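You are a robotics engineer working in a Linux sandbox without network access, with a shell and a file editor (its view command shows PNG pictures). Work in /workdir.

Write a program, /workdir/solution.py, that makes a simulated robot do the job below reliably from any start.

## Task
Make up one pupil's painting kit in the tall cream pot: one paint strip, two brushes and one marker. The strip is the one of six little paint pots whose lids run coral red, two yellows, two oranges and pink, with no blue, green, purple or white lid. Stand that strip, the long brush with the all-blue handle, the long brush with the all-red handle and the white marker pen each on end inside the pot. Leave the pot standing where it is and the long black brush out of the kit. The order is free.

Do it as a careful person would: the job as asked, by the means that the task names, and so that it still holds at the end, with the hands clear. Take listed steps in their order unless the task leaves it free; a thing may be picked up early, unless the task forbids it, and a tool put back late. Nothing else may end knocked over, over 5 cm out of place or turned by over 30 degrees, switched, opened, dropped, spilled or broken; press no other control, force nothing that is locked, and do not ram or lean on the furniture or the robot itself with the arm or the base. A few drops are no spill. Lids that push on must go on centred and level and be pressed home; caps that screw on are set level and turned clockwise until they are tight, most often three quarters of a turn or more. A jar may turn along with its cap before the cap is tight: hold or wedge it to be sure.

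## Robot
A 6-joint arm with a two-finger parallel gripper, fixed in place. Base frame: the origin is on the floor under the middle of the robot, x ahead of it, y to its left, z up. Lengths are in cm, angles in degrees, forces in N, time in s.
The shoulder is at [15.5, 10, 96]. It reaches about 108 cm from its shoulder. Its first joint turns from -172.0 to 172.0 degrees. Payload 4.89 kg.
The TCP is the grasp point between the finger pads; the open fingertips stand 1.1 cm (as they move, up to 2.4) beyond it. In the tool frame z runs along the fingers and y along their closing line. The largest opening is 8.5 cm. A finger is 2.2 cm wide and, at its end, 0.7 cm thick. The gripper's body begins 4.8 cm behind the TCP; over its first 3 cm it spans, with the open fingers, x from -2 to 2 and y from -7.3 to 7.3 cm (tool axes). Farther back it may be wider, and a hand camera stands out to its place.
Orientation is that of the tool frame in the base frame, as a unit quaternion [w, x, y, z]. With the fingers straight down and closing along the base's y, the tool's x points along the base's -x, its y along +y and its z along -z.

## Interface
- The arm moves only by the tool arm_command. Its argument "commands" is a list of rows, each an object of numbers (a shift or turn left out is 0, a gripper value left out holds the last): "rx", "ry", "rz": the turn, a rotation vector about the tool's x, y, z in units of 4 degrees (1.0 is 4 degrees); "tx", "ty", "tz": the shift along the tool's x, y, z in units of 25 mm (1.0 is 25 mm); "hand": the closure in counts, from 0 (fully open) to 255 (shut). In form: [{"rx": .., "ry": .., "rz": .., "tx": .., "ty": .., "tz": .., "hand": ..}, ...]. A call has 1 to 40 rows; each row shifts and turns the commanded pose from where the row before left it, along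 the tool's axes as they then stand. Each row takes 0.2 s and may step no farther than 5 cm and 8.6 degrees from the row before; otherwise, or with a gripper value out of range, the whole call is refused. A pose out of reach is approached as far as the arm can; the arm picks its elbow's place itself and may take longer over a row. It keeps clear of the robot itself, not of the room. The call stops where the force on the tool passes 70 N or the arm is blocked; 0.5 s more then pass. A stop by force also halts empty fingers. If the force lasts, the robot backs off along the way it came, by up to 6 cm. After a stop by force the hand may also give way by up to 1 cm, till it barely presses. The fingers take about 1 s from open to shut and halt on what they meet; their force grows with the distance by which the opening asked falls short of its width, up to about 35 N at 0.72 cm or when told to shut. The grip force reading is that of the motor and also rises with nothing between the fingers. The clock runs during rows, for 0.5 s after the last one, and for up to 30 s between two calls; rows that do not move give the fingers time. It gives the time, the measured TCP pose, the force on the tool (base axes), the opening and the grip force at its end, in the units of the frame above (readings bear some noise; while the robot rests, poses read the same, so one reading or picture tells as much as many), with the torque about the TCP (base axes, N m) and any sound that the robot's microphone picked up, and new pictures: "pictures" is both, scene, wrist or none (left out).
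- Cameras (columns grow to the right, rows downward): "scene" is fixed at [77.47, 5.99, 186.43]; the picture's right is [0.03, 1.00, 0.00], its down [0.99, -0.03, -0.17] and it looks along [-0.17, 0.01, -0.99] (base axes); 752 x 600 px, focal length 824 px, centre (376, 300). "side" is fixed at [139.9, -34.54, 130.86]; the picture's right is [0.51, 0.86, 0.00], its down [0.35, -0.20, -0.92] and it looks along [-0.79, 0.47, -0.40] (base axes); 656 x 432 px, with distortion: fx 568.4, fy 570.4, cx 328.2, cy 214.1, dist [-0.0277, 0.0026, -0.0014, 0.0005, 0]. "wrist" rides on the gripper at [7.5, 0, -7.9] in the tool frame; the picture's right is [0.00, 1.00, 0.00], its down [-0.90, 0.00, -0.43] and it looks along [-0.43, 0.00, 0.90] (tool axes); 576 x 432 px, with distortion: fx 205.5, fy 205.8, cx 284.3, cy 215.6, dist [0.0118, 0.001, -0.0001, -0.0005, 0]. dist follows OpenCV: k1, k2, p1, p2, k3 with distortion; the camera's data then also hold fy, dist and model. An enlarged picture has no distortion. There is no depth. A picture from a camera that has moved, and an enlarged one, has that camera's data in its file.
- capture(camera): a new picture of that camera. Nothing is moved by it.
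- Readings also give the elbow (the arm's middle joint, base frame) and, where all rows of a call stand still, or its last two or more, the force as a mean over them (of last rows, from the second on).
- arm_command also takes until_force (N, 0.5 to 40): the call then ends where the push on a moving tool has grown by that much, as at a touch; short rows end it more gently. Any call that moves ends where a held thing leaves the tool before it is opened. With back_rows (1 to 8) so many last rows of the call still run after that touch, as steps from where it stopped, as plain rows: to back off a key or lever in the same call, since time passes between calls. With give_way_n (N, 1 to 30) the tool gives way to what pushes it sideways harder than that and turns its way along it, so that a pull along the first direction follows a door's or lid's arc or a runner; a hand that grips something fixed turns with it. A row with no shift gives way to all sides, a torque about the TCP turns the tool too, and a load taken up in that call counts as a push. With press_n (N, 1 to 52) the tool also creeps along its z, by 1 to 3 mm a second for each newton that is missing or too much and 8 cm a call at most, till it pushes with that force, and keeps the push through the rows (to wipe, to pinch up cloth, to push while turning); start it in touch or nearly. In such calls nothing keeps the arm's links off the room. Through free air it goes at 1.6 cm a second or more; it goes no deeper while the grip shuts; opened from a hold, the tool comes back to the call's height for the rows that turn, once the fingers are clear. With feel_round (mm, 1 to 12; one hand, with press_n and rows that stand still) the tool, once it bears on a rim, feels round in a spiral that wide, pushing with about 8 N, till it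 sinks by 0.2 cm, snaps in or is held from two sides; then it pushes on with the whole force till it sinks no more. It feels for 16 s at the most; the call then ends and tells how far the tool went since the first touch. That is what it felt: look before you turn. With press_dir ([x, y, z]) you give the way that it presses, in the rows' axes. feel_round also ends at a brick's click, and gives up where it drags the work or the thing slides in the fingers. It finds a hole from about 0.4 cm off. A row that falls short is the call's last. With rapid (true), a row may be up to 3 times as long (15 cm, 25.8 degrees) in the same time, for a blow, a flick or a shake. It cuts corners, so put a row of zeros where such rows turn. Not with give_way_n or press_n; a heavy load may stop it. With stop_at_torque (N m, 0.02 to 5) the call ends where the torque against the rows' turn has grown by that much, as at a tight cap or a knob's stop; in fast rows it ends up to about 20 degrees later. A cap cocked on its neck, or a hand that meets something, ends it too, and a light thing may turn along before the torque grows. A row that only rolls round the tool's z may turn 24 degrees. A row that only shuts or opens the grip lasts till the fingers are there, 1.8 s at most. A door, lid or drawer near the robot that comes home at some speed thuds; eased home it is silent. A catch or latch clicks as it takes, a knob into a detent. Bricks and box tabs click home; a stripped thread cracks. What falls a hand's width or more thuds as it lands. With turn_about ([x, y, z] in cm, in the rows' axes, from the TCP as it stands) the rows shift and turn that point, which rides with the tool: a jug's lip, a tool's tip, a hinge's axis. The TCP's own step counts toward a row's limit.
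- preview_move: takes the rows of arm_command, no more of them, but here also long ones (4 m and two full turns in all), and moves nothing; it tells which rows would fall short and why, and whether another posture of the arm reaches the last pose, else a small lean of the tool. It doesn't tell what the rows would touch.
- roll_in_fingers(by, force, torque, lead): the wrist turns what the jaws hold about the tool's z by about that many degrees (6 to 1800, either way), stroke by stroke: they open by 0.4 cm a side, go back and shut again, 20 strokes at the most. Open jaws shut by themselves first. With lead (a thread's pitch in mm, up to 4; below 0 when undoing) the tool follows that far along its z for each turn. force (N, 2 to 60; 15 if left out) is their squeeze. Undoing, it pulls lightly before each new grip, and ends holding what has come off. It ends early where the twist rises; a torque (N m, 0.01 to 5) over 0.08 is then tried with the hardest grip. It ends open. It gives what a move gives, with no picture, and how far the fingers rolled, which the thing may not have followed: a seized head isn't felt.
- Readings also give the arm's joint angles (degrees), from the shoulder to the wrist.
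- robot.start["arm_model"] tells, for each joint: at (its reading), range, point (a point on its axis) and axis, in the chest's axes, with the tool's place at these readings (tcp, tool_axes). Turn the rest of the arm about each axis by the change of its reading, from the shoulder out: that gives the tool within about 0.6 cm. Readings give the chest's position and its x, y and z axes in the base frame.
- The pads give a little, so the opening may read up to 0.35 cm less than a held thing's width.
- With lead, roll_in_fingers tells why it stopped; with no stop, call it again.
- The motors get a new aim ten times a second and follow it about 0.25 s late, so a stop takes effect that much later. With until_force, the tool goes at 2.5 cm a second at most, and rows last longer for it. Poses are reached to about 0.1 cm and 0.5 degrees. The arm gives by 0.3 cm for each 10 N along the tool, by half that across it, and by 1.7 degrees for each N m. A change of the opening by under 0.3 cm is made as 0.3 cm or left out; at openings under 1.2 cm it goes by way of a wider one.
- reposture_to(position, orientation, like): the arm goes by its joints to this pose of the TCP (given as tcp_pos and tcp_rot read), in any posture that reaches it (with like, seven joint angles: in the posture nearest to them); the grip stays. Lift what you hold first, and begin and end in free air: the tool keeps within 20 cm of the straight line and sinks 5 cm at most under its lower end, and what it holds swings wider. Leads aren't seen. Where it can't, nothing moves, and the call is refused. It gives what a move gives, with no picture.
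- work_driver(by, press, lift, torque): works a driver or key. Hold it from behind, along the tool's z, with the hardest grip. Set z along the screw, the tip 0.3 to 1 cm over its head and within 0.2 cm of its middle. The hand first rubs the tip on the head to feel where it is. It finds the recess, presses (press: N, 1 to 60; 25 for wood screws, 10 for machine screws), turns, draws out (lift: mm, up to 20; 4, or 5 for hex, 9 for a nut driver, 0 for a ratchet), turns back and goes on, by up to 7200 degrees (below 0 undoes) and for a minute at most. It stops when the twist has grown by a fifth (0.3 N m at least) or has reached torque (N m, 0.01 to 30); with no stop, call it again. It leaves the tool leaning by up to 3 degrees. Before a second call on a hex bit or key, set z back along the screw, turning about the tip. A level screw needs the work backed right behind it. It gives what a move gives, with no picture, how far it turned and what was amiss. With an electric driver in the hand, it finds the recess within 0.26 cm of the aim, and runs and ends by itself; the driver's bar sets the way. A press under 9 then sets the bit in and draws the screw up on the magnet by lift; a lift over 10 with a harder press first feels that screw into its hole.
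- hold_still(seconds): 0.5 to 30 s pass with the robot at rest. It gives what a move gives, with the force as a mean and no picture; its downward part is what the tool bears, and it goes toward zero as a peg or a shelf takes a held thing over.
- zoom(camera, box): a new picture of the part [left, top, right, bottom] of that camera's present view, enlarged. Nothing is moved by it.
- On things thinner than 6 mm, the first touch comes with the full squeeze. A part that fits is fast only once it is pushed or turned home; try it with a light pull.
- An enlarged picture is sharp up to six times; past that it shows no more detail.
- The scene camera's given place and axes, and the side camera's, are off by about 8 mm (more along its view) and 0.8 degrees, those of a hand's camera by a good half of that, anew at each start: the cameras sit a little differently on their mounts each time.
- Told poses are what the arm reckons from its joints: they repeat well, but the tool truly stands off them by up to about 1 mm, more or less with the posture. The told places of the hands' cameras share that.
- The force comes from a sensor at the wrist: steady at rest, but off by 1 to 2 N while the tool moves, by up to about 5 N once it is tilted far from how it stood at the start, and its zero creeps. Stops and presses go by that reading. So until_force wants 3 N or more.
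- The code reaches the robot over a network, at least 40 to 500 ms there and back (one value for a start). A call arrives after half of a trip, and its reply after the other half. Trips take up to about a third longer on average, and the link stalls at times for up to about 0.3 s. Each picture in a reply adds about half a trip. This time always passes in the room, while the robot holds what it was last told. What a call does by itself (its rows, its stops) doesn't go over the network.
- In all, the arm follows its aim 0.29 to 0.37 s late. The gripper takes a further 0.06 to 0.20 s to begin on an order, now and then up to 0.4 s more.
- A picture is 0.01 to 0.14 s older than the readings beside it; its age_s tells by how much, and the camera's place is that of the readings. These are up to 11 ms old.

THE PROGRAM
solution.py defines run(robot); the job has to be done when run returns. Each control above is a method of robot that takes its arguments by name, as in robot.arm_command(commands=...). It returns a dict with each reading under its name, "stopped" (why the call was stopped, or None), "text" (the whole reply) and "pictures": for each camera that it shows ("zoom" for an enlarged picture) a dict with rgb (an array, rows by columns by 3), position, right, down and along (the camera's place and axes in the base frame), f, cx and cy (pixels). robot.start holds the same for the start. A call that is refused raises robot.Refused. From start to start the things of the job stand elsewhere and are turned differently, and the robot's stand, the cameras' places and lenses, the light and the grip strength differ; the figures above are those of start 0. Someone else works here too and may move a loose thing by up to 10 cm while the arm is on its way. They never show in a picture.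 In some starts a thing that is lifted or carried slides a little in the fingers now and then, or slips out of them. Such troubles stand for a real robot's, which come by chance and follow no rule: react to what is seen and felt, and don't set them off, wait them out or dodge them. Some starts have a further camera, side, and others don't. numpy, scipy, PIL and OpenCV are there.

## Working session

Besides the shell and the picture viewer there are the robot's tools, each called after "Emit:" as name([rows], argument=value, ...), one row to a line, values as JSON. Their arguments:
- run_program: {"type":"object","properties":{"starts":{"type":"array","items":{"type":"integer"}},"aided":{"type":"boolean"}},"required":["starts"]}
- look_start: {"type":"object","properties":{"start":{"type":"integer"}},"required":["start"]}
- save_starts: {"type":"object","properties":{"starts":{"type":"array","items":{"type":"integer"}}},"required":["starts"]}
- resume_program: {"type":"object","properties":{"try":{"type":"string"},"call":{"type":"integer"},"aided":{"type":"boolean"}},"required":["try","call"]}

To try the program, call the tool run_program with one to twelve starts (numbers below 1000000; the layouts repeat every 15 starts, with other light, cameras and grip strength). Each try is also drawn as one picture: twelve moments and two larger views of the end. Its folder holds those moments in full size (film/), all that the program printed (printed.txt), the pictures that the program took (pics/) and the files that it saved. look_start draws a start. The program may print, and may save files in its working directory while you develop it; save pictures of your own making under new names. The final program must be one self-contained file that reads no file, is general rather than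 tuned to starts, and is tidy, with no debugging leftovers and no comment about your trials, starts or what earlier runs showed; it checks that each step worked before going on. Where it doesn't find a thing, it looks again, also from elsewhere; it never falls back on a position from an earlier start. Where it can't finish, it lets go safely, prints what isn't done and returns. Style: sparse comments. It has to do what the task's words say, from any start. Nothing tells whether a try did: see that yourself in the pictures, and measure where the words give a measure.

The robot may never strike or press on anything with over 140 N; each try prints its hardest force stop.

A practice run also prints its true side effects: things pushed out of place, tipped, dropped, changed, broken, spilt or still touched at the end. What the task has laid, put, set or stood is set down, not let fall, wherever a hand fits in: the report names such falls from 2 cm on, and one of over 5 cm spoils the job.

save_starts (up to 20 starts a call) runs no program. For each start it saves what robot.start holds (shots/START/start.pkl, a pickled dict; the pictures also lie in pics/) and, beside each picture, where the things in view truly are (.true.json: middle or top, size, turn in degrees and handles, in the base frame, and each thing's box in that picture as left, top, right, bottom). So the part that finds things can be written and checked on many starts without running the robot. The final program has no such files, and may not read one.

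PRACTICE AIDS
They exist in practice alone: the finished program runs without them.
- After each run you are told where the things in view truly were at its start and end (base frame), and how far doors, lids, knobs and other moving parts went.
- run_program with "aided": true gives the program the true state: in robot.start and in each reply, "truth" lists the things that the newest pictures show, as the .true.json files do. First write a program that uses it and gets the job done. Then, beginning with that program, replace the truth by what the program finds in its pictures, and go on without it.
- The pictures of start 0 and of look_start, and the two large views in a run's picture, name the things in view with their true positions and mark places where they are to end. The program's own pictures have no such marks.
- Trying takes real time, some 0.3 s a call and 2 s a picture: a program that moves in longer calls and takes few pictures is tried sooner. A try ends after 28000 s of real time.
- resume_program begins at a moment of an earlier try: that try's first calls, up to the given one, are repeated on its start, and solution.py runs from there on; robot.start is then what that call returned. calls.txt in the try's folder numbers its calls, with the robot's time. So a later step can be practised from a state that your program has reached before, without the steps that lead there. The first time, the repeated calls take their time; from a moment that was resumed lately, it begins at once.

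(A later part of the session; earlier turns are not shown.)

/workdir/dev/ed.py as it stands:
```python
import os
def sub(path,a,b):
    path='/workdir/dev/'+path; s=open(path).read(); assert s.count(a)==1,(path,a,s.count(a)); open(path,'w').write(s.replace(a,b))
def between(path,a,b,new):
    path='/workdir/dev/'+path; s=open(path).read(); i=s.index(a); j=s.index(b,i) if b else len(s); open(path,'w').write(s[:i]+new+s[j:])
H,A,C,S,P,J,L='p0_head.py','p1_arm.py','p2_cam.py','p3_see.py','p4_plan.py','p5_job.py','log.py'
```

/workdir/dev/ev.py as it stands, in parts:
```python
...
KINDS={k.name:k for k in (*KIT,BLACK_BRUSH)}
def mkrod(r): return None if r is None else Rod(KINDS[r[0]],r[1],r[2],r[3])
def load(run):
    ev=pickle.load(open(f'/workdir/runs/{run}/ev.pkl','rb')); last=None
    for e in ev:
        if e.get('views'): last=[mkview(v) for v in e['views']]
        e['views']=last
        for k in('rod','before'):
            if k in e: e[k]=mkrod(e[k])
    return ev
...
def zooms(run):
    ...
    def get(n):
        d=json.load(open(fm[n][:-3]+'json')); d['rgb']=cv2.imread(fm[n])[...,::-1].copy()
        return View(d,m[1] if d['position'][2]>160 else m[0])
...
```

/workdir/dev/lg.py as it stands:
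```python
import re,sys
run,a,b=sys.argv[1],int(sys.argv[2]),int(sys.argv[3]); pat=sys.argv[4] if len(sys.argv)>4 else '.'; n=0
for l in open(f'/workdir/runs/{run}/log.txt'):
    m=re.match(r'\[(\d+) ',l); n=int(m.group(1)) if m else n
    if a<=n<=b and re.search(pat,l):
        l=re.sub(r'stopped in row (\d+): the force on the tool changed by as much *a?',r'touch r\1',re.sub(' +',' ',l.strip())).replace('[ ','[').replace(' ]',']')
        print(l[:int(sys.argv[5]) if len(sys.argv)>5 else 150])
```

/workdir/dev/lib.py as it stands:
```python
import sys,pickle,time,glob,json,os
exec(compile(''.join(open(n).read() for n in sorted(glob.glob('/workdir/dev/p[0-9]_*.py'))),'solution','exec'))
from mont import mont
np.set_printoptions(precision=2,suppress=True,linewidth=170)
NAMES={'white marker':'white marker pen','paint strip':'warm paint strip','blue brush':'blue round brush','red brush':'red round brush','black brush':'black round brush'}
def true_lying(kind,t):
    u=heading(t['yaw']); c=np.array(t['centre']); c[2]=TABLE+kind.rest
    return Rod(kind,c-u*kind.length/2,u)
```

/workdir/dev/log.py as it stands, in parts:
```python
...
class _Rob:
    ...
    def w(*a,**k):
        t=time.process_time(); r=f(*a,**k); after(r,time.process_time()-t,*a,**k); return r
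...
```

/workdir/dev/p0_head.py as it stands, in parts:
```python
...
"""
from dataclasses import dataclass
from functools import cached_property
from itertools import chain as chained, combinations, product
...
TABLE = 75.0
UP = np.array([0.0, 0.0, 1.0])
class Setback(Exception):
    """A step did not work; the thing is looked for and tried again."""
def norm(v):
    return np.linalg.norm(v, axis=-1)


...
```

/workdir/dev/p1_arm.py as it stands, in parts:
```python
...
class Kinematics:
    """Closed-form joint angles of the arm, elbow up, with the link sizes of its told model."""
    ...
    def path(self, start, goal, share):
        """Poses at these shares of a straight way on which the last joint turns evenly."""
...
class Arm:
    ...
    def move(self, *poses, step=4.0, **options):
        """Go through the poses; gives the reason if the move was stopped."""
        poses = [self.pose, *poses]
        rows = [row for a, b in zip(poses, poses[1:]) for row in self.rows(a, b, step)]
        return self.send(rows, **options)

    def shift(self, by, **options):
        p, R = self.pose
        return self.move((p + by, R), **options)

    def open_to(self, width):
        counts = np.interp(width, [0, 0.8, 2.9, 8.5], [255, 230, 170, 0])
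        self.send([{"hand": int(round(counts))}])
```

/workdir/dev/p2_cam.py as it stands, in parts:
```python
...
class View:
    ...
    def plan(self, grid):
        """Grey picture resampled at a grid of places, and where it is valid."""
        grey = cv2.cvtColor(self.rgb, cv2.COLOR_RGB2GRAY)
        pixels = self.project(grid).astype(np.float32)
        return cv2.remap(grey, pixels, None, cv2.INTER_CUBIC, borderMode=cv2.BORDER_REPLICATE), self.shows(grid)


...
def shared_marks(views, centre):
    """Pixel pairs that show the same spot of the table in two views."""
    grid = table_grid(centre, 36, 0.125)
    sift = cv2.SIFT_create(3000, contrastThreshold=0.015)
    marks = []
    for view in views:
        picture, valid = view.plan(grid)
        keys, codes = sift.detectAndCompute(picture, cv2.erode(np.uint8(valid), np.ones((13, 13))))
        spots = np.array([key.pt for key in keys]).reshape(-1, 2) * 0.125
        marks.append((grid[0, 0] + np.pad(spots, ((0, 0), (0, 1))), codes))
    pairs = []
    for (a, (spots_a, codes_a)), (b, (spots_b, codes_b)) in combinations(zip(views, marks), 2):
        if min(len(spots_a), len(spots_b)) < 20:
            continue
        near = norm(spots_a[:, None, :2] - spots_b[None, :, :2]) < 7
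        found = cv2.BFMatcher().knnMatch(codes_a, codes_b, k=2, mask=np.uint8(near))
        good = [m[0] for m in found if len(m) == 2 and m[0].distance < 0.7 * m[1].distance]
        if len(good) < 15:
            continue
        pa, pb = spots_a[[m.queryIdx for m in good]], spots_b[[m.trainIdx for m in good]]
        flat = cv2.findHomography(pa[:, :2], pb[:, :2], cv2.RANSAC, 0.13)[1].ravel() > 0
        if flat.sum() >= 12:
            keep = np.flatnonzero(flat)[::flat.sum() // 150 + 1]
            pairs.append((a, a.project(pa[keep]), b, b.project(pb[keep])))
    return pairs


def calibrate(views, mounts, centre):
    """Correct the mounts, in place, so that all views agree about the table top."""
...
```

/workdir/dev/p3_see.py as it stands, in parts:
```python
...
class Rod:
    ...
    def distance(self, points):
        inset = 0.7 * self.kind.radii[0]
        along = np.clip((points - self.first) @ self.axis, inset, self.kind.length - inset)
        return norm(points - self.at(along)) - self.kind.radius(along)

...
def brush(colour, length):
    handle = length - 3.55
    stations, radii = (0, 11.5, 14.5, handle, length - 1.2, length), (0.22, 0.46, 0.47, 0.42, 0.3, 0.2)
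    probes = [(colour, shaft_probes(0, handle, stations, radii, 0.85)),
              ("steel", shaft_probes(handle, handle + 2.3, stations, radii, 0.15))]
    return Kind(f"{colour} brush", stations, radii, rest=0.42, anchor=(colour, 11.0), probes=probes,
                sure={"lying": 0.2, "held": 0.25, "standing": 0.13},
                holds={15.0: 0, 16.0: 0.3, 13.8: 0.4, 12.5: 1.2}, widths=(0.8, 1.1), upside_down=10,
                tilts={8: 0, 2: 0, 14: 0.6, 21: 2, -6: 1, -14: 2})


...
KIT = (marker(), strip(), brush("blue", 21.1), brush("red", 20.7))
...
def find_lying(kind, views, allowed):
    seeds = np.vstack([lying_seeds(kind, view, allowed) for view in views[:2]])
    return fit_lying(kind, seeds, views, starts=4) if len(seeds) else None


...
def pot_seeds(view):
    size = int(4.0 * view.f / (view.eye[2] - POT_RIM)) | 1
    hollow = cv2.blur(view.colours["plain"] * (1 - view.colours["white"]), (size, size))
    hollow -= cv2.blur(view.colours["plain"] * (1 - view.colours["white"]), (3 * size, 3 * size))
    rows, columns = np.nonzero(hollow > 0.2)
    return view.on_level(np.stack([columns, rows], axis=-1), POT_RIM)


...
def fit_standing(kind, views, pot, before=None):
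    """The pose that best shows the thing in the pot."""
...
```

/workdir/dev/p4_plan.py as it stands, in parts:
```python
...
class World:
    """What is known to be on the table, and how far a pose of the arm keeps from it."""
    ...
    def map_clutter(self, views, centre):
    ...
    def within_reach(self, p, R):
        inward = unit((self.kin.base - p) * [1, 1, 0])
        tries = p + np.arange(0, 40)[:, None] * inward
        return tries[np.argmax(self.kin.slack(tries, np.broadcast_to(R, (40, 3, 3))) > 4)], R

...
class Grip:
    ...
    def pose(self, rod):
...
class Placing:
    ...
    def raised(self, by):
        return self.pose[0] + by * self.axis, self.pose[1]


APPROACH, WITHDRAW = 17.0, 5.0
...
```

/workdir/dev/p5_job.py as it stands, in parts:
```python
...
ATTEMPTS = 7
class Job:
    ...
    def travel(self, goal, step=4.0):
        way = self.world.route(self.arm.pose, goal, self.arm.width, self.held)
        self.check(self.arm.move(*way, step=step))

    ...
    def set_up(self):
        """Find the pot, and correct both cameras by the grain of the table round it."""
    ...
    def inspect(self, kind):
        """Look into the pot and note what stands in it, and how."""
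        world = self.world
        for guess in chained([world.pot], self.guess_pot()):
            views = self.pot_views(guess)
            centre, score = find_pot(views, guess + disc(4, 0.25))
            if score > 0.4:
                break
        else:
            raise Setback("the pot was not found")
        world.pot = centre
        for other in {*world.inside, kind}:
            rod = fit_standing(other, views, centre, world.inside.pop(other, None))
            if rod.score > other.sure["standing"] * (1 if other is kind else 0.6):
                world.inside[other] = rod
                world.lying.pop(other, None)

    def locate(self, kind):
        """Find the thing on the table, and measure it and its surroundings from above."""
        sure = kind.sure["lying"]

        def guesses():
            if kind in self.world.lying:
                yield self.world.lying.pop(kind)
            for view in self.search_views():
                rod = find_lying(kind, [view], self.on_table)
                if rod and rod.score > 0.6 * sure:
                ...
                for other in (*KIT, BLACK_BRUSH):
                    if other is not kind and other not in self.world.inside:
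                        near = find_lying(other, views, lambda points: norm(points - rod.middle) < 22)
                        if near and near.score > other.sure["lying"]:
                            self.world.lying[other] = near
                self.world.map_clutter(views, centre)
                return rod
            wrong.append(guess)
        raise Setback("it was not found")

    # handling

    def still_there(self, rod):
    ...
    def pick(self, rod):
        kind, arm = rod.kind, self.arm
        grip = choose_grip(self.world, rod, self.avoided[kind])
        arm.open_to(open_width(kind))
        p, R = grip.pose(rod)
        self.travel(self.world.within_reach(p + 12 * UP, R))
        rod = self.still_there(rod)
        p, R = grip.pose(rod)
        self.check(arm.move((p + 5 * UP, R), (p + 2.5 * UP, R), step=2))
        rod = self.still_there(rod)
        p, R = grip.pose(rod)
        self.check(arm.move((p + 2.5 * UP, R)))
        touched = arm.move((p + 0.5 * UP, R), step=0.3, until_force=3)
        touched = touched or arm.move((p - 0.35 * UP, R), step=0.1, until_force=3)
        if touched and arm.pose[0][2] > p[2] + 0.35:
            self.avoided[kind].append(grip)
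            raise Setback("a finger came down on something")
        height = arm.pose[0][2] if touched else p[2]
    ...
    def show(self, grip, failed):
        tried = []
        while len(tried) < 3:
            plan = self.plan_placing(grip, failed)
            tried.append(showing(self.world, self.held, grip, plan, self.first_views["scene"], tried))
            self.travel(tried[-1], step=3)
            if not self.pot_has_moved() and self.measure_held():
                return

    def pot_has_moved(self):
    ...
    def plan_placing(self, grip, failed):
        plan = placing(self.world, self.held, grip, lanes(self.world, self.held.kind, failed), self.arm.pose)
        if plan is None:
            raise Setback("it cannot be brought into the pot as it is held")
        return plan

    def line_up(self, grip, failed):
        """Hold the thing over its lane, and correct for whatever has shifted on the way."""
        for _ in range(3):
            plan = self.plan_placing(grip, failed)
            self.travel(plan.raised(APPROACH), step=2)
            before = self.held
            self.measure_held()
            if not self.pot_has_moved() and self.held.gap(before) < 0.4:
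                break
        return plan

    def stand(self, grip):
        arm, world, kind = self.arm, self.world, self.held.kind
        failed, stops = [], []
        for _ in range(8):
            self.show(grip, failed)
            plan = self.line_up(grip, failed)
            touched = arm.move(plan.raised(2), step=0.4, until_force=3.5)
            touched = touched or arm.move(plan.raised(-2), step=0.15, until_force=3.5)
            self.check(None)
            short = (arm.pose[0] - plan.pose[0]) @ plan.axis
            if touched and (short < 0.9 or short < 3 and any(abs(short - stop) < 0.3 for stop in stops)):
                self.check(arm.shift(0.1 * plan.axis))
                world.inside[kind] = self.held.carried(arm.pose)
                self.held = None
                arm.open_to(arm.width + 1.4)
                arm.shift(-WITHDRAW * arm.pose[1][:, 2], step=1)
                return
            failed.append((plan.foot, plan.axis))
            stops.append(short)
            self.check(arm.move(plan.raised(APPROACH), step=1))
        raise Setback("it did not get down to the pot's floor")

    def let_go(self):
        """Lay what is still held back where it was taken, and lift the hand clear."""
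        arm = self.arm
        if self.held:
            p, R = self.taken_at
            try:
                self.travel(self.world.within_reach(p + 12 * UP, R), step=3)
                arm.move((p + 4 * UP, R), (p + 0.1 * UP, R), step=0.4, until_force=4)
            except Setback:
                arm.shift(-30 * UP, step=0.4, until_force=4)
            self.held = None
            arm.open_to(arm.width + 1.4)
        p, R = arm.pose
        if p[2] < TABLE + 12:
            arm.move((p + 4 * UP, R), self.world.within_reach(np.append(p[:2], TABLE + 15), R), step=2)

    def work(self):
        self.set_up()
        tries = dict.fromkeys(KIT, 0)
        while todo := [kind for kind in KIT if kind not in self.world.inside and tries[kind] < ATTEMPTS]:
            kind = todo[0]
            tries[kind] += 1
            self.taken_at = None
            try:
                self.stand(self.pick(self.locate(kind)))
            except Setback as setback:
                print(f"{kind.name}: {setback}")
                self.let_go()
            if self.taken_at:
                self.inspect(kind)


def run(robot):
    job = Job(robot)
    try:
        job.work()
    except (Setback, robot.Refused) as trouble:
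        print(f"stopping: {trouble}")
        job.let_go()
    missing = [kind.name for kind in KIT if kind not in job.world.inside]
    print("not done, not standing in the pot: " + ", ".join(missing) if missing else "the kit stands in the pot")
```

```bash
cd /workdir; python3 dev/lg.py 013_start21 0 200 'stand ' 150; echo; for s in 16 17 19 20 21 39; do grep -h " held " runs/013_start$s/log.txt | grep -v stop | sed 's/.*held \([a-z]*\) .* sc \([0-9.-]*\) | err \(\[[^]]*\]\).*gap/\1 \2 \3/' | tr -s ' ' | tr '\n' ';'; echo; done; grep -c "stop: stopped" runs/013_*/log.txt
```

```text
[54 120s] stand white marker mid [69.95 6.79 82.6] az 112 el 79 low 75.7 sc 0.34 | err [0.15 0.19 -0.] yaw 105.0 tilt 79 z [75.6, 89.7]
[111 232s] stand paint strip mid [68.97 5.47 83.48] az 107 el 68 low 75.9 sc 0.23 | err [0.07 -0.33 0.18] yaw 106.0 tilt 79 z [75.2, 91.5]
[111 232s] stand white marker mid [71.81 5.31 82.52] az 3 el 76 low 75.7 sc 0.19 | err [0.11 0.11 -0.08] yaw 4.0 tilt 90 z [75.6, 89.6]
[153 330s] stand blue brush mid [68.53 2.67 85.08] az -149 el 64 low 75.6 sc 0.45 | err [0.13 0.17 0.08] yaw -149.0 tilt 98 z [75.4, 94.6]
[153 330s] stand paint strip mid [68.89 5.71 83.6] az 106 el 70 low 75.9 sc 0.23 | err [-0.01 -0.09 0.3] yaw 106.0 tilt 79 z [75.2, 91.5]
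[153 330s] stand white marker mid [71.84 5.76 82.53] az -2 el 77 low 75.7 sc 0.17 | err [0.14 0.26 -0.07] yaw 3.0 tilt 87 z [75.6, 89.6]
[193 427s] stand blue brush mid [68.5 2.62 85.14] az -150 el 65 low 75.6 sc 0.42 | err [0.1 0.12 0.14] yaw -149.0 tilt 99 z [75.4, 94.6]
[193 427s] stand red brush mid [71.45 5.26 85.77] az 90 el 79 low 75.6 sc 0.29 | err [0.05 0.26 0.17] yaw 91.0 tilt 75 z [75.5, 95.8]
[193 427s] stand paint strip mid [68.98 5.72 83.52] az 104 el 69 low 75.9 sc 0.23 | err [0.08 -0.08 0.22] yaw 106.0 tilt 78 z [75.2, 91.5]
[193 427s] stand white marker mid [72.28 5.75 82.65] az 8 el 82 low 75.7 sc 0.10 | err [0.68 0.15 0.05] yaw 5.0 tilt 86 z [75.6, 89.6]

white 0.80 [-0.02 -0.04 -0.11] 0.02;white 0.30 [ 0.05 0.06 -0.05] 0.07;paint 0.47 [ 0.13 0.04 -0.16] 0.02;paint 0.17 [ 0.17 -0.64 0.11] 1.36;blue 0.67 [-0.01 -0.16 -0.06] 0.07;blue 0.09 [ 0.05 -0.19 0.05] 0.12;red 0.74 [-0.09 -0.1 -0.16] 0.12;red 0.39 [-0.1 -0.11 -0.03] 0.24;
white 0.71 [-0.01 0.25 -0.26] 0.21;white 0.69 [-0.07 0.2 -0.27] 0.08;paint 0.63 [ 0.1 -0.07 -0.07] 0.01;paint 0.24 [ 0.34 -0.29 -0.12] 0.73;paint 0.20 [ 0.29 -0.34 -0.16] 0.01;blue 0.78 [-0.07 0.11 -0.03] 0.08;blue 0.55 [-0.1 0.13 0.1 ] 0.09;red 0.72 [ 0.03 0.21 -0.11] 0.09;red 0.62 [-0.01 0.18 -0.08] 0.01;
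white 0.91 [0.09 0.01 0.07] 0.21;white 0.13 [-1.69 -0.48 0.08] 4.11;paint 0.45 [0. 0.08 0.26] 0.17;paint 0.31 [-0.11 0.4 0.26] 0.91;paint 0.27 [-0.21 0. 0.26] 0.82;paint 0.30 [-0.2 0.12 0.17] 0.29;blue 0.47 [-0.2 -0.1 0.1] 0.09;blue 0.02 [-1.34 -1.34 0.57] 5.86;red 0.45 [-0.1 -0.05 0.11] 0.05;red 0.06 [-1.02 -0.94 0.42] 4.98;
white 0.79 [0.07 0. 0.01] 0.32;white 0.03 [-0. 0.01 -0.03] 0.01;paint 0.63 [ 0.01 -0.14 -0.12] 0.24;paint 0.28 [ 0.02 -0.13 -0.01] 0.01;blue 0.76 [ 0.15 -0.09 0.04] 0.09;blue 0.12 [ 0.1 0.07 -0.04] 0.02;red 0.77 [0.07 0.02 0.12] 0.1;red 0.28 [ 0.08 -0.05 0.02] 0.02;
white 0.82 [ 0.01 0.04 -0.18] 0.03;white 0.26 [-0.01 0.04 0.05] 0.0;paint 0.53 [-0.33 0.02 0.19] 0.03;paint 0.29 [0.28 0.11 0.27] 0.92;paint 0.18 [0.33 0.1 0.29] 0.05;paint 0.61 [-0.37 -0.11 0.21] 1.1;paint 0.48 [-0.17 -0.1 0.2 ] 0.14;blue 0.70 [ 0.08 0.02 -0.21] 0.09;blue 0.40 [ 0.05 0.09 -0.21] 0.21;red 0.73 [ 0.01 0.02 -0.27] 0.08;red 0.26 [ 0.01 0.06 -0.22] 0.12;
white 0.83 [-0. 0.19 0.17] 0.05;white 0.35 [0.06 0.25 0.43] 0.4;paint 0.50 [ 0.14 -0.02 -0.16] 0.13;paint 0.20 [ 0.09 0.36 -0.11] 0.41;blue 0.74 [ 0.24 -0.25 0.1 ] 0.07;blue 0.18 [ 0.12 -0.18 -0.03] 0.27;red 0.67 [ 0.25 -0.27 0.12] 0.42;red 0.48 [ 0.32 -0.34 0.15] 0.14;
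runs/013_start16/log.txt:8
runs/013_start17/log.txt:10
runs/013_start19/log.txt:8
runs/013_start20/log.txt:8
runs/013_start21/log.txt:9
runs/013_start39/log.txt:8
```

```bash
cd /workdir; cat > /tmp/b.py <<'E'
import re,glob,numpy as np,collections
T=collections.defaultdict(list); F=collections.defaultdict(list); Z=[]
for f in sorted(glob.glob('runs/01[23]_*/log.txt')):
    last={}
    for l in open(f):
        m=re.search(r'lying (\d) (\w+) \w+ mid .* sc ([\d.]+) \| err \[([^\]]*)\]',l)
        if m:
            e=np.linalg.norm(np.array(m.group(4).split(),float)); (T if e<4 else F)[m.group(2),m.group(1)].append(float(m.group(3)))
        m=re.search(r'stand (\w+) .* z \[([\d.]+),',l)
        if m: last[m.group(1)]=float(m.group(2))
    Z.append((f[14:16],[last.get(k) for k in('white','paint','blue','red')]))
for k in sorted(set(T)|set(F)): print(k,'true',sorted(T[k])[:4],'false',sorted(F[k])[-3:])
print(Z)
E
python3 /tmp/b.py; python3 dev/lg.py 013_start17 60 125 'stop|width|lying|grip|near' 140
```

```text
('black', '3') true [0.65, 0.66, 0.66, 0.67] false []
('blue', '1') true [0.29, 0.29, 0.38, 0.39] false []
('blue', '3') true [0.55, 0.58, 0.58, 0.61] false [0.17, 0.17, 0.17]
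('paint', '1') true [0.15, 0.16, 0.16, 0.16] false [0.13]
('paint', '3') true [0.16, 0.16, 0.16, 0.16] false []
('red', '3') true [0.61, 0.62, 0.62, 0.63] false []
('white', '1') true [0.33, 0.36, 0.55, 0.65] false [0.35, 0.41, 0.42]
('white', '3') true [0.72, 0.76, 0.83, 0.83] false []
[('13', [75.6, 75.2, 75.4, 75.4]), ('14', [75.6, 75.3, 75.5, 75.5]), ('15', [75.6, 75.2, 75.5, 75.4]), ('18', [75.6, 75.2, 75.4, 75.4]), ('24', [75.6, 74.9, 75.5, 75.4]), ('26', [75.6, 75.3, 75.4, 75.4]), ('16', [75.6, 75.2, 75.4, 75.4]), ('17', [75.5, 75.2, 75.4, 75.4]), ('19', [75.6, 75.2, 75.5, 75.6]), ('20', [75.6, 75.2, 75.4, 75.5]), ('21', [75.6, 75.2, 75.4, 75.5]), ('39', [75.6, 75.3, 75.4, 75.4])]
[61 126s] lying 3 paint strip mid [63.59 -21.72 75.8] az -73 el 0 low 75.8 sc 0.82 | err [0.19 -0.02 -0.] yaw -73.0 tilt 0 z [75.0, 76.6]
[61 126s] grip Grip(foot=1, hold=13.9, tilt=25, camera=1) q [-42. 45. 80. 104. 77. 29.] clear [9.5 3.21] 0s
[62 126s] width 4.08 [66.81, -26.0, 111.78] [-35. 23. 0. 65. 85. 90. -14.]
[64 138s] near paint strip mid [63.53 -21.74 75.82] az -73 el 0 low 75.8 sc 0.61 | err [0.13 -0.04 0.02] yaw -73.0 tilt 0 z [75.0, 76.6] gap
[66 141s] near paint strip mid [63.62 -21.83 75.88] az -73 el 0 low 75.8 sc 0.80 | err [0.22 -0.13 0.08] yaw -73.0 tilt 0 z [75.0, 76.6] gap
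[69 145s] stop: touch r8 [65.39, -27.63, 77.49] [0.7, 0.8, 0.1] 4.08
[71 148s] width 2.52 [65.4, -27.67, 77.67] [-41. 45. 0. 80. 104. 78. 29.]
[74 152s] stop: stopped in row 7: the held thing left the tool; the commande [65.51, -15.93, 95.64] [-0.7, -0.9, -0.1] 0.0
[83 166s] lying 1 paint strip mid [65.81 -17.49 75.79] az -90 el 0 low 75.8 sc 0.53 | err [0.51 0.11 -0.31] yaw -90.0 tilt 70 z [74.9, 77.3]
[89 179s] lying 3 paint strip mid [65.22 -17.47 75.8] az -91 el 0 low 75.8 sc 0.46 | err [-0.08 0.13 -0.3] yaw -90.0 tilt 70 z [74.9, 77.3]
[89 179s] grip Grip(foot=1, hold=13.9, tilt=25, camera=1) q [-41. 41. 91. 115. 71. 47.] clear [9.5 3.21] 0s
[90 179s] width 4.08 [69.25, -21.36, 111.81] [-30. 24. 0. 63. 84. 91. -14.]
[92 191s] near paint strip mid [65.3 -17.59 75.78] az -92 el 0 low 75.8 sc 0.41 | err [-0. 0.01 -0.32] yaw -90.0 tilt 70 z [74.9, 77.3] gap 
[94 193s] near paint strip mid [65.34 -17.83 75.83] az -90 el 0 low 75.8 sc 0.39 | err [0.04 -0.23 -0.27] yaw -90.0 tilt 70 z [74.9, 77.3] g
[97 197s] stop: touch r9 [65.32, -23.69, 77.49] [0.8, 0.8, 0.8] 4.12
[99 201s] width 2.23 [65.32, -23.69, 77.72] [-41. 41. 0. 90. 114. 71. 47.]
[115 228s] stop: touch r18[63.4, 14.29, 89.9] [-1.6, -2.5, 2.5] 1.84
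[117 234s] width 3.17 [63.41, 14.3, 89.98] [16. 32. 0. 123. 200. 130. 26.]
```

View /workdir/runs/013_start19/film.png

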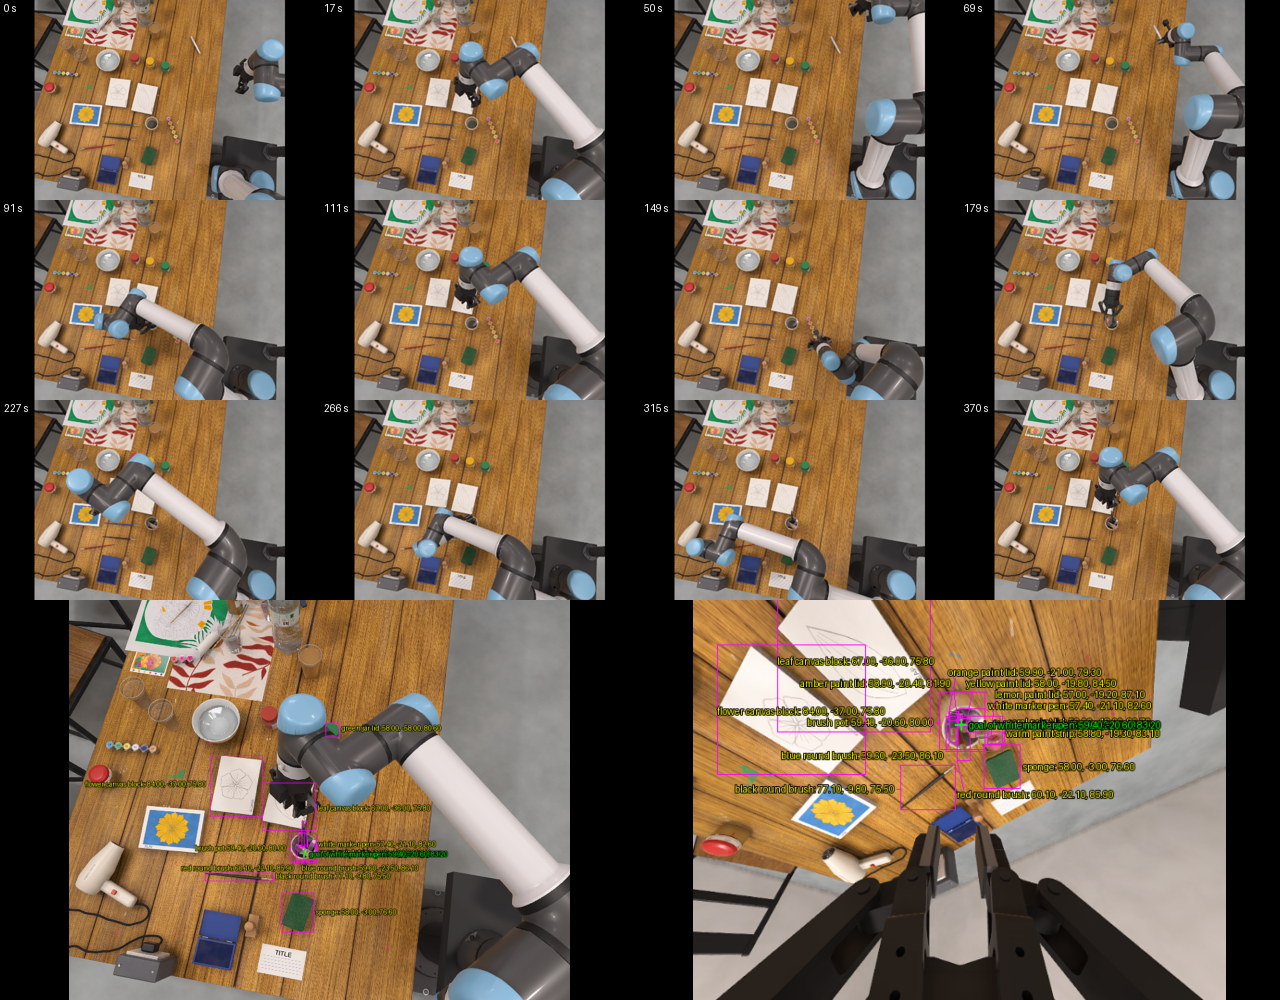

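```bash
cd /workdir; grep -H -B1 -A1 "left the tool" runs/*/log.txt | cut -c6-175 | grep -v "in hand"; grep -h "grip Grip" -A5 runs/01[123]_*/log.txt | grep -A5 "hold=1[23].[49]" | grep -E "grip|near paint" | sed 's/ q .*//; s/near paint.*err/err/; s/ yaw.*//' | tail -0; python3 - <<'E'
import json
for t in json.load(open('/workdir/shots/0/pics/000_scene.true.json'))['things']:
    if 'strip' in t['name'] or 'pink' in t['name']: print(t)
E
grep -h "width 2\.[45]" runs/01[123]_*/log.txt | awk '$7<78 || $8<78 {print}' | wc -l; grep -h -A8 "lying 3 paint" runs/01[123]_*/log.txt | grep -E "grip Grip|width 2\.[0-9]* " | sed 's/.*Grip(//; s/) q.*//; s/.*width/w/; s/ \[.*//' | tr '\n' ';' | cut -c1-1500
```

```text
007_start5/log.txt-[101 213s]    width 2.56 [73.47, -20.36, 77.7] [-21.  51.   0.  71. 107. 111. -53.]
007_start5/log.txt:[102 214s]    stop: stopped in row 6: the held thing left the tool; the commande [73.53, -20.4, 87.9] [-0.7, 0.2, 0.4] 0.0

007_start5/log.txt-[130 274s]    width 2.56 [75.23, -21.58, 77.63] [-22.  55.   0.  62. 100. 108. -46.]
007_start5/log.txt:[131 275s]    stop: stopped in row 5: the held thing left the tool; the commande [75.16, -21.56, 85.89] [-1.1, -0.1, 0.1] 0.0

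007_start6/log.txt-[154 375s] place cost 0.97 foot [0.9 1.5] axis [0.06 0.   1.  ] toolz [ 0.66 -0.68 -0.31] q [ 12.  46. 109. 213. 144.  25.] clear [0.97 1.66] free 0.89
007_start6/log.txt:[155 375s]    stop: stopped in row 19: the held thing left the tool; the command [71.02, -8.29, 132.31] [-4.3, -1.0, 3.3] 0.0

011_start9/log.txt-[83 215s]    width 2.56 [61.43, -10.79, 77.64] [-36.  29.   0. 122. 155.  65.  99.]
011_start9/log.txt:[84 216s]    stop: stopped in row 5: the held thing left the tool; the commande [61.4, -10.78, 85.91] [-1.0, 1.0, -0.9] 0.0
011_start9/log.txt-paint strip: it slipped out of the fingers

012_start24/log.txt-[74 136s]    width 2.57 [61.51, -10.87, 77.68] [-36.  29.   0. 122. 155.  66. 100.]
012_start24/log.txt:[75 137s]    stop: stopped in row 6: the held thing left the tool; the commande [61.49, -10.85, 88.39] [0.2, 0.1, -0.7] 0.0
012_start24/log.txt-paint strip: it slipped out of the fingers

013_start17/log.txt-[73 152s] place cost 1.15 foot [-0.9  0.9] axis [0.13 0.03 0.99] toolz [ 0.73 -0.47 -0.49] q [ 16.  35. 123. 207. 131.  24.] clear [1.46 3.5 ] free 0.
013_start17/log.txt:[74 152s]    stop: stopped in row 7: the held thing left the tool; the commande [65.51, -15.93, 95.64] [-0.7, -0.9, -0.1] 0.0
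013_start17/log.txt-paint strip: it slipped out of the fingers
{'name': 'warm paint strip', 'centre': [64.1, -19.0, 75.8], 'size': [16.3, 2.0, 1.6], 'yaw': -65.0, 'tilt': 0, 'foot_top_z': [75.0, 76.6], 'box': [126, 310, 238, 374]}
{'name': 'pink paint lid', 'centre': [67.1, -25.5, 76.7], 'handles': [[65.9, -26.0, 76.7]], 'moves': 'turns', 'axis': [-0.42, 0.91, 0.0], 'pivot': [68.2, -24.9, 76.6], 'now': -0.0, 'shut_open': [0.0, 150.0], 'box': [125, 354, 142, 374]}
28
foot=1, hold=13.9, tilt=25, camera=1;w 2.56;foot=-1, hold=13.9, tilt=25, camera=1;w 2.52;foot=1, hold=13.9, tilt=25, camera=1;w 2.56;foot=-1, hold=12.0, tilt=25, camera=1;w 2.8;foot=-1, hold=13.9, tilt=25, camera=1;w 2.52;foot=1, hold=12.0, tilt=25, camera=1;w 2.85;foot=1, hold=13.9, tilt=25, camera=1;w 2.52;foot=-1, hold=13.9, tilt=25, camera=1;w 2.56;foot=1, hold=12.4, tilt=15, camera=1;w 2.53;foot=1, hold=13.9, tilt=25, camera=1;w 2.57;foot=1, hold=12.0, tilt=25, camera=1;w 2.81;foot=1, hold=13.9, tilt=25, camera=1;w 2.57;foot=1, hold=12.0, tilt=25, camera=1;w 2.81;foot=1, hold=13.9, tilt=25, camera=1;w 2.55;foot=-1, hold=12.0, tilt=25, camera=1;w 2.85;foot=1, hold=13.9, tilt=25, camera=1;w 2.55;foot=-1, hold=13.9, tilt=25, camera=1;w 2.57;foot=-1, hold=13.9, tilt=25, camera=1;w 2.52;foot=-1, hold=13.9, tilt=25, camera=1;w 2.52;foot=1, hold=13.9, tilt=25, camera=1;w 2.52;foot=1, hold=13.9, tilt=25, camera=1;w 2.23;foot=-1, hold=13.9, tilt=25, camera=1;w 2.52;foot=1, hold=13.9, tilt=25, camera=1;w 2.55;foot=1, hold=13.9, tilt=25, camera=1;w 2.51;foot=-1, hold=13.9, tilt=25, camera=1;w 2.55;
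```

```bash
cd /workdir; cat dev/x.sh; awk '/^def run\(robot\)/{n++} n>=2' runs/008_start5/solution.py | head -40; cat runs/008_start5/printed.txt | cut -c1-160 | head -30; sed -n 66,76p runs/012_start24/calls.txt
```

```text
cd /workdir; cat dev/p[0-9]_*.py > solution.py; cat >> solution.py
def run(robot):
    s=robot.start; print(list(s)); 
    def show(o):
        t={t['name']:t for t in o.get('truth',[])}.get('warm paint strip')
        print(o['clock'],o['stopped'],o['tcp_pos'],o['width'],o['grasp_force'],o['ft_force'],o['torque'],t and (t['centre'],t['foot_top_z'],t['tilt']))
    w,x,y,z=s['tcp_rot']; R=Rotation.from_quat([x,y,z,w]).as_matrix(); d=R.T@UP
    for i in range(9):
        o=robot.arm_command(commands=[dict(zip(('tx','ty','tz'),(d*1.5/2.5).tolist()))],pictures='wrist'); show(o)
    print(o['text'][:1500])
['stopped', 'text', 'clock', 'tcp_pos', 'tcp_rot', 'ft_force', 'mean force', 'torque', 'width', 'grasp_force', 'joint angles', 'elbow', "joints allow a turn abo
215.4 None [73.46, -20.36, 79.19] 2.56 21.0 [-0.8, 0.2, 0.0] [-0.03, -0.11, 0.05] ([68.3, -23.7, 77.3], [76.5, 78.1], 0)
216.5 None [73.45, -20.37, 80.63] 2.56 0.1 [-1.0, 0.1, 0.4] [-0.01, -0.13, 0.05] ([69.2, -24.0, 76.3], [75.2, 77.4], 4)
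217.3 stopped in row 1: the held thing left the tool; the commanded pose is now the measured one [73.44, -20.36, 81.01] 0.0 10.2 [-0.8, 0.0, 0.1] [0.0, -0.1, 0.
218.4 None [73.44, -20.36, 82.51] 0.0 10.9 [-0.8, 0.4, 0.3] [-0.04, -0.1, 0.05] ([69.3, -24.3, 75.8], [75.0, 76.6], 0)
219.4 None [73.46, -20.36, 83.98] 0.0 10.7 [-0.7, 0.3, 0.0] [-0.05, -0.08, 0.06] ([69.3, -24.3, 75.8], [75.0, 76.6], 0)
220.5 None [73.44, -20.4, 85.54] 0.0 10.7 [-1.1, 0.0, -0.1] [-0.01, -0.13, 0.05] ([69.3, -24.3, 75.8], [75.0, 76.6], 0)
221.6 None [73.44, -20.39, 86.99] 0.0 11.0 [-1.0, 0.1, 0.5] [-0.02, -0.13, 0.05] ([69.3, -24.3, 75.8], [75.0, 76.6], 0)
222.6 None [73.42, -20.36, 88.54] 0.0 11.3 [-1.0, 0.0, 0.0] [-0.01, -0.12, 0.05] ([69.3, -24.3, 75.8], [75.0, 76.6], 0)
223.7 None [73.44, -20.36, 90.05] 0.0 11.6 [-1.1, 0.2, -0.4] [-0.05, -0.1, 0.07] ([69.3, -24.3, 75.8], [75.0, 76.6], 0)
clock: 223.7
tcp_pos: [73.44, -20.36, 90.05]
tcp_rot: [-0.209, -0.292, 0.931, -0.064]
ft_force: [-1.1, 0.2, -0.4]
torque: [-0.05, -0.1, 0.07]
width: 0.0
grasp_force: 11.6
joint angles: [-20.8, 43.5, 0.0, 64.8, 93.3, 110.6, -53.0]
elbow: [33.61, -9.69, 126.8]
joints allow a turn about the tool's z of: [220.0, -120.0]
chest position: [0.03, -0.02, 96.0]
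chest axes: [[1.0, 0.0, 0.0], [0.0, 1.0, 0.0], [0.0, 0.0, 1.0]]
66 126.2 s arm_command
67 126.3 s zoom
68 128.6 s arm_command
69 128.7 s zoom
70 130.0 s arm_command
71 132.1 s arm_command
72 134.8 s arm_command
73 135.8 s arm_command
74 137.4 s arm_command
75 139.1 s arm_command
76 142.2 s arm_command
```

```bash
cd /workdir/dev; python3 - <<'E'
from ed import *
between(J,"    def line_up(","    def stand(","")
sub(J,'''            plan = self.line_up(grip, failed)
''','''            plan = self.plan_placing(grip, failed)
            self.travel(plan.raised(APPROACH), step=2)
            if self.pot_has_moved():
                continue
''')
between(J,"        for other in {*world.inside, kind}:","    def locate(",'''        faint = []
        for other in [other for other in KIT if other is kind or other in world.inside]:
            before = world.inside.pop(other, None)
            rod = fit_standing(other, views, centre, before)
            if rod.score > other.sure["standing"] * (1 if other is kind else 0.6):
                world.inside[other] = rod
                world.lying.pop(other, None)
            elif before and rod.score > 0.3 * other.sure["standing"]:
                faint.append(rod)
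        # What was put in and shows only faintly is hidden by the others, unless it turns up on the table.
        world.inside.update({rod.kind: rod for rod in faint})
        for rod in faint:
            if self.locate(rod.kind):
                del world.inside[rod.kind]

''')
sub(J,'''"""Find the thing on the table, and measure it and its surroundings from above."""''','''"""Find the thing on the table and measure it and its surroundings from above; None if it is not there."""''')
sub(J,'''        raise Setback("it was not found")

''','''        return None

''')
sub(J,'''        self.travel(self.world.within_reach(p + 12 * UP, R))
        rod = self.still_there(rod)
''','''        self.travel(self.world.within_reach(p + 12 * UP, R))
        if self.pot_has_moved():
            raise Setback("the pot is no longer where it was seen")
        rod = self.still_there(rod)
''')
between(J,"    def let_go(",None,'''    def let_go(self):
        """Lay what is still held back where it was taken, and lift the hand clear."""
        arm = self.arm
        if self.held:
            p, R = self.taken_at
            with suppress(Setback):
                self.travel(self.world.within_reach(p + 12 * UP, R), step=3)
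            if self.held:
                with suppress(Setback):
                    if norm(arm.pose[0] - p) < 15:
                        arm.move((p + 4 * UP, R), (p + 0.1 * UP, R), step=0.4, until_force=4)
                    else:
                        arm.shift((TABLE - arm.pose[0][2]) * UP, step=0.4, until_force=4)
                self.held = None
                arm.open_to(arm.width + 1.4)
        p, R = arm.pose
        if p[2] < TABLE + 12:
            with suppress(Setback):
                arm.move((p + 4 * UP, R), self.world.within_reach(np.append(p[:2], TABLE + 15), R), step=2)

    def bring(self, kind):
        rod = self.locate(kind)
        if rod is None:
            raise Setback("it was not found")
        self.stand(self.pick(rod))

    def attempt(self, step, kind):
        try:
            step(kind)
        except Setback as setback:
            print(f"{kind.name}: {setback}")
            self.let_go()

    def work(self):
        self.set_up()
        tries = dict.fromkeys(KIT, 0)
        while todo := [kind for kind in KIT if kind not in self.world.inside and tries[kind] < ATTEMPTS]:
            kind = todo[0]
            tries[kind] += 1
            self.taken_at = None
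            self.attempt(self.bring, kind)
            if self.taken_at:
                self.attempt(self.inspect, kind)


def run(robot):
    job = Job(robot)
    try:
        job.work()
    except Exception as trouble:
        print(f"stopping: {trouble!r}")
        with suppress(robot.Refused):
            job.let_go()
    missing = [kind.name for kind in KIT if kind not in job.world.inside]
    print("not done, not standing in the pot: " + ", ".join(missing) if missing else "the kit stands in the pot")
''')
sub(H,"from dataclasses import dataclass\n","from contextlib import suppress\nfrom dataclasses import dataclass\n")
sub(S,'sure={"lying": 0.2, "held": 0.25','sure={"lying": 0.3, "held": 0.25')
sub(C,'''        flat = cv2.findHomography(pa[:, :2], pb[:, :2], cv2.RANSAC, 0.13)[1].ravel() > 0
        if flat.sum() >= 12:''','''        mapping, flat = cv2.findHomography(pa[:, :2], pb[:, :2], cv2.RANSAC, 0.13)
        if mapping is not None and np.count_nonzero(flat) >= 12:''')
sub(C,"keep = np.flatnonzero(flat)[::flat.sum() // 150 + 1]","keep = np.flatnonzero(flat)[::np.count_nonzero(flat) // 150 + 1]")
E
cat > /tmp/a.py <<'E'
import sys; sys.path.insert(0,'/workdir/dev')
from ev import *
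# empty-input behaviour
z=zooms('013_start17'); vs=[z(n) for n in (57,59,61)]
for v in vs: v.rgb[:]=128
st=pickle.load(open('/workdir/shots/2/start.pkl','rb')); w=World(Kinematics(st)); w.pot=np.array([64,12,85.])
w.map_clutter(vs,np.array([63,-21,75.])); print(w.tops.shape,w.distance(np.array([[60,0,80.]])),find_lying(KIT[1],vs,lambda p:p[...,0]>0),len(pot_seeds(vs[0])))
print(calibrate(vs,{'wrist':np.zeros(6),'scene':np.zeros(6)},np.array([63,-21,75.])))
for f in sorted(glob.glob('/workdir/runs/01[23]_*/ev.pkl')):
    ev=pickle.load(open(f,'rb')); s=int(f.split('start')[1].split('/')[0])%15; first={}
    for g in glob.glob(f'/workdir/shots/{s}/pics/*.true.json'): first.update({t['name']:t for t in json.load(open(g))['things']})
    out=[]
    for e in ev:
        for n,t in e.get('truth',{}).items():
            if n in first and 'lid' not in n and t['centre'][2]<first[n]['centre'][2]+1 and (d:=norm(np.array(t['centre'])-first[n]['centre']))>0.8: out.append((n,e['n'],round(float(d),1))); first[n]=t
    if out: print(f[14:25],out)
E
python3 /tmp/a.py
```

```text
(0, 3) [9.15] None 0
(0, np.float64(0.0))
012_start24 [('warm paint strip', 83, 3.4)]
013_start17 [('warm paint strip', 82, 4.5)]
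```

```bash
cd /workdir; ls; ls dev; cat dev/build.sh; wc -l dev/p*.py
```

```text
__pycache__
dev
mont.py
pics
runs
shots
solution.py
start0
v
build.sh
core0.py
ed.py
ev.py
lg.py
lg.sh
lib.py
log.py
mont.py
p0_head.py
p1_arm.py
p2_cam.py
p3_see.py
p4_plan.py
p5_job.py
t_cal.py
t_col.py
t_hand.py
t_held.py
t_scene.py
t_stand.py
t_wrist.py
x.sh
cd /workdir; cat dev/p[0-9]_*.py > solution.py; [ "$1" = log ] && cat dev/log.py >> solution.py; python3 -m py_compile solution.py && wc -l solution.py
   59 dev/p0_head.py
  114 dev/p1_arm.py
  127 dev/p2_cam.py
  353 dev/p3_see.py
  271 dev/p4_plan.py
  336 dev/p5_job.py
 1260 total
```

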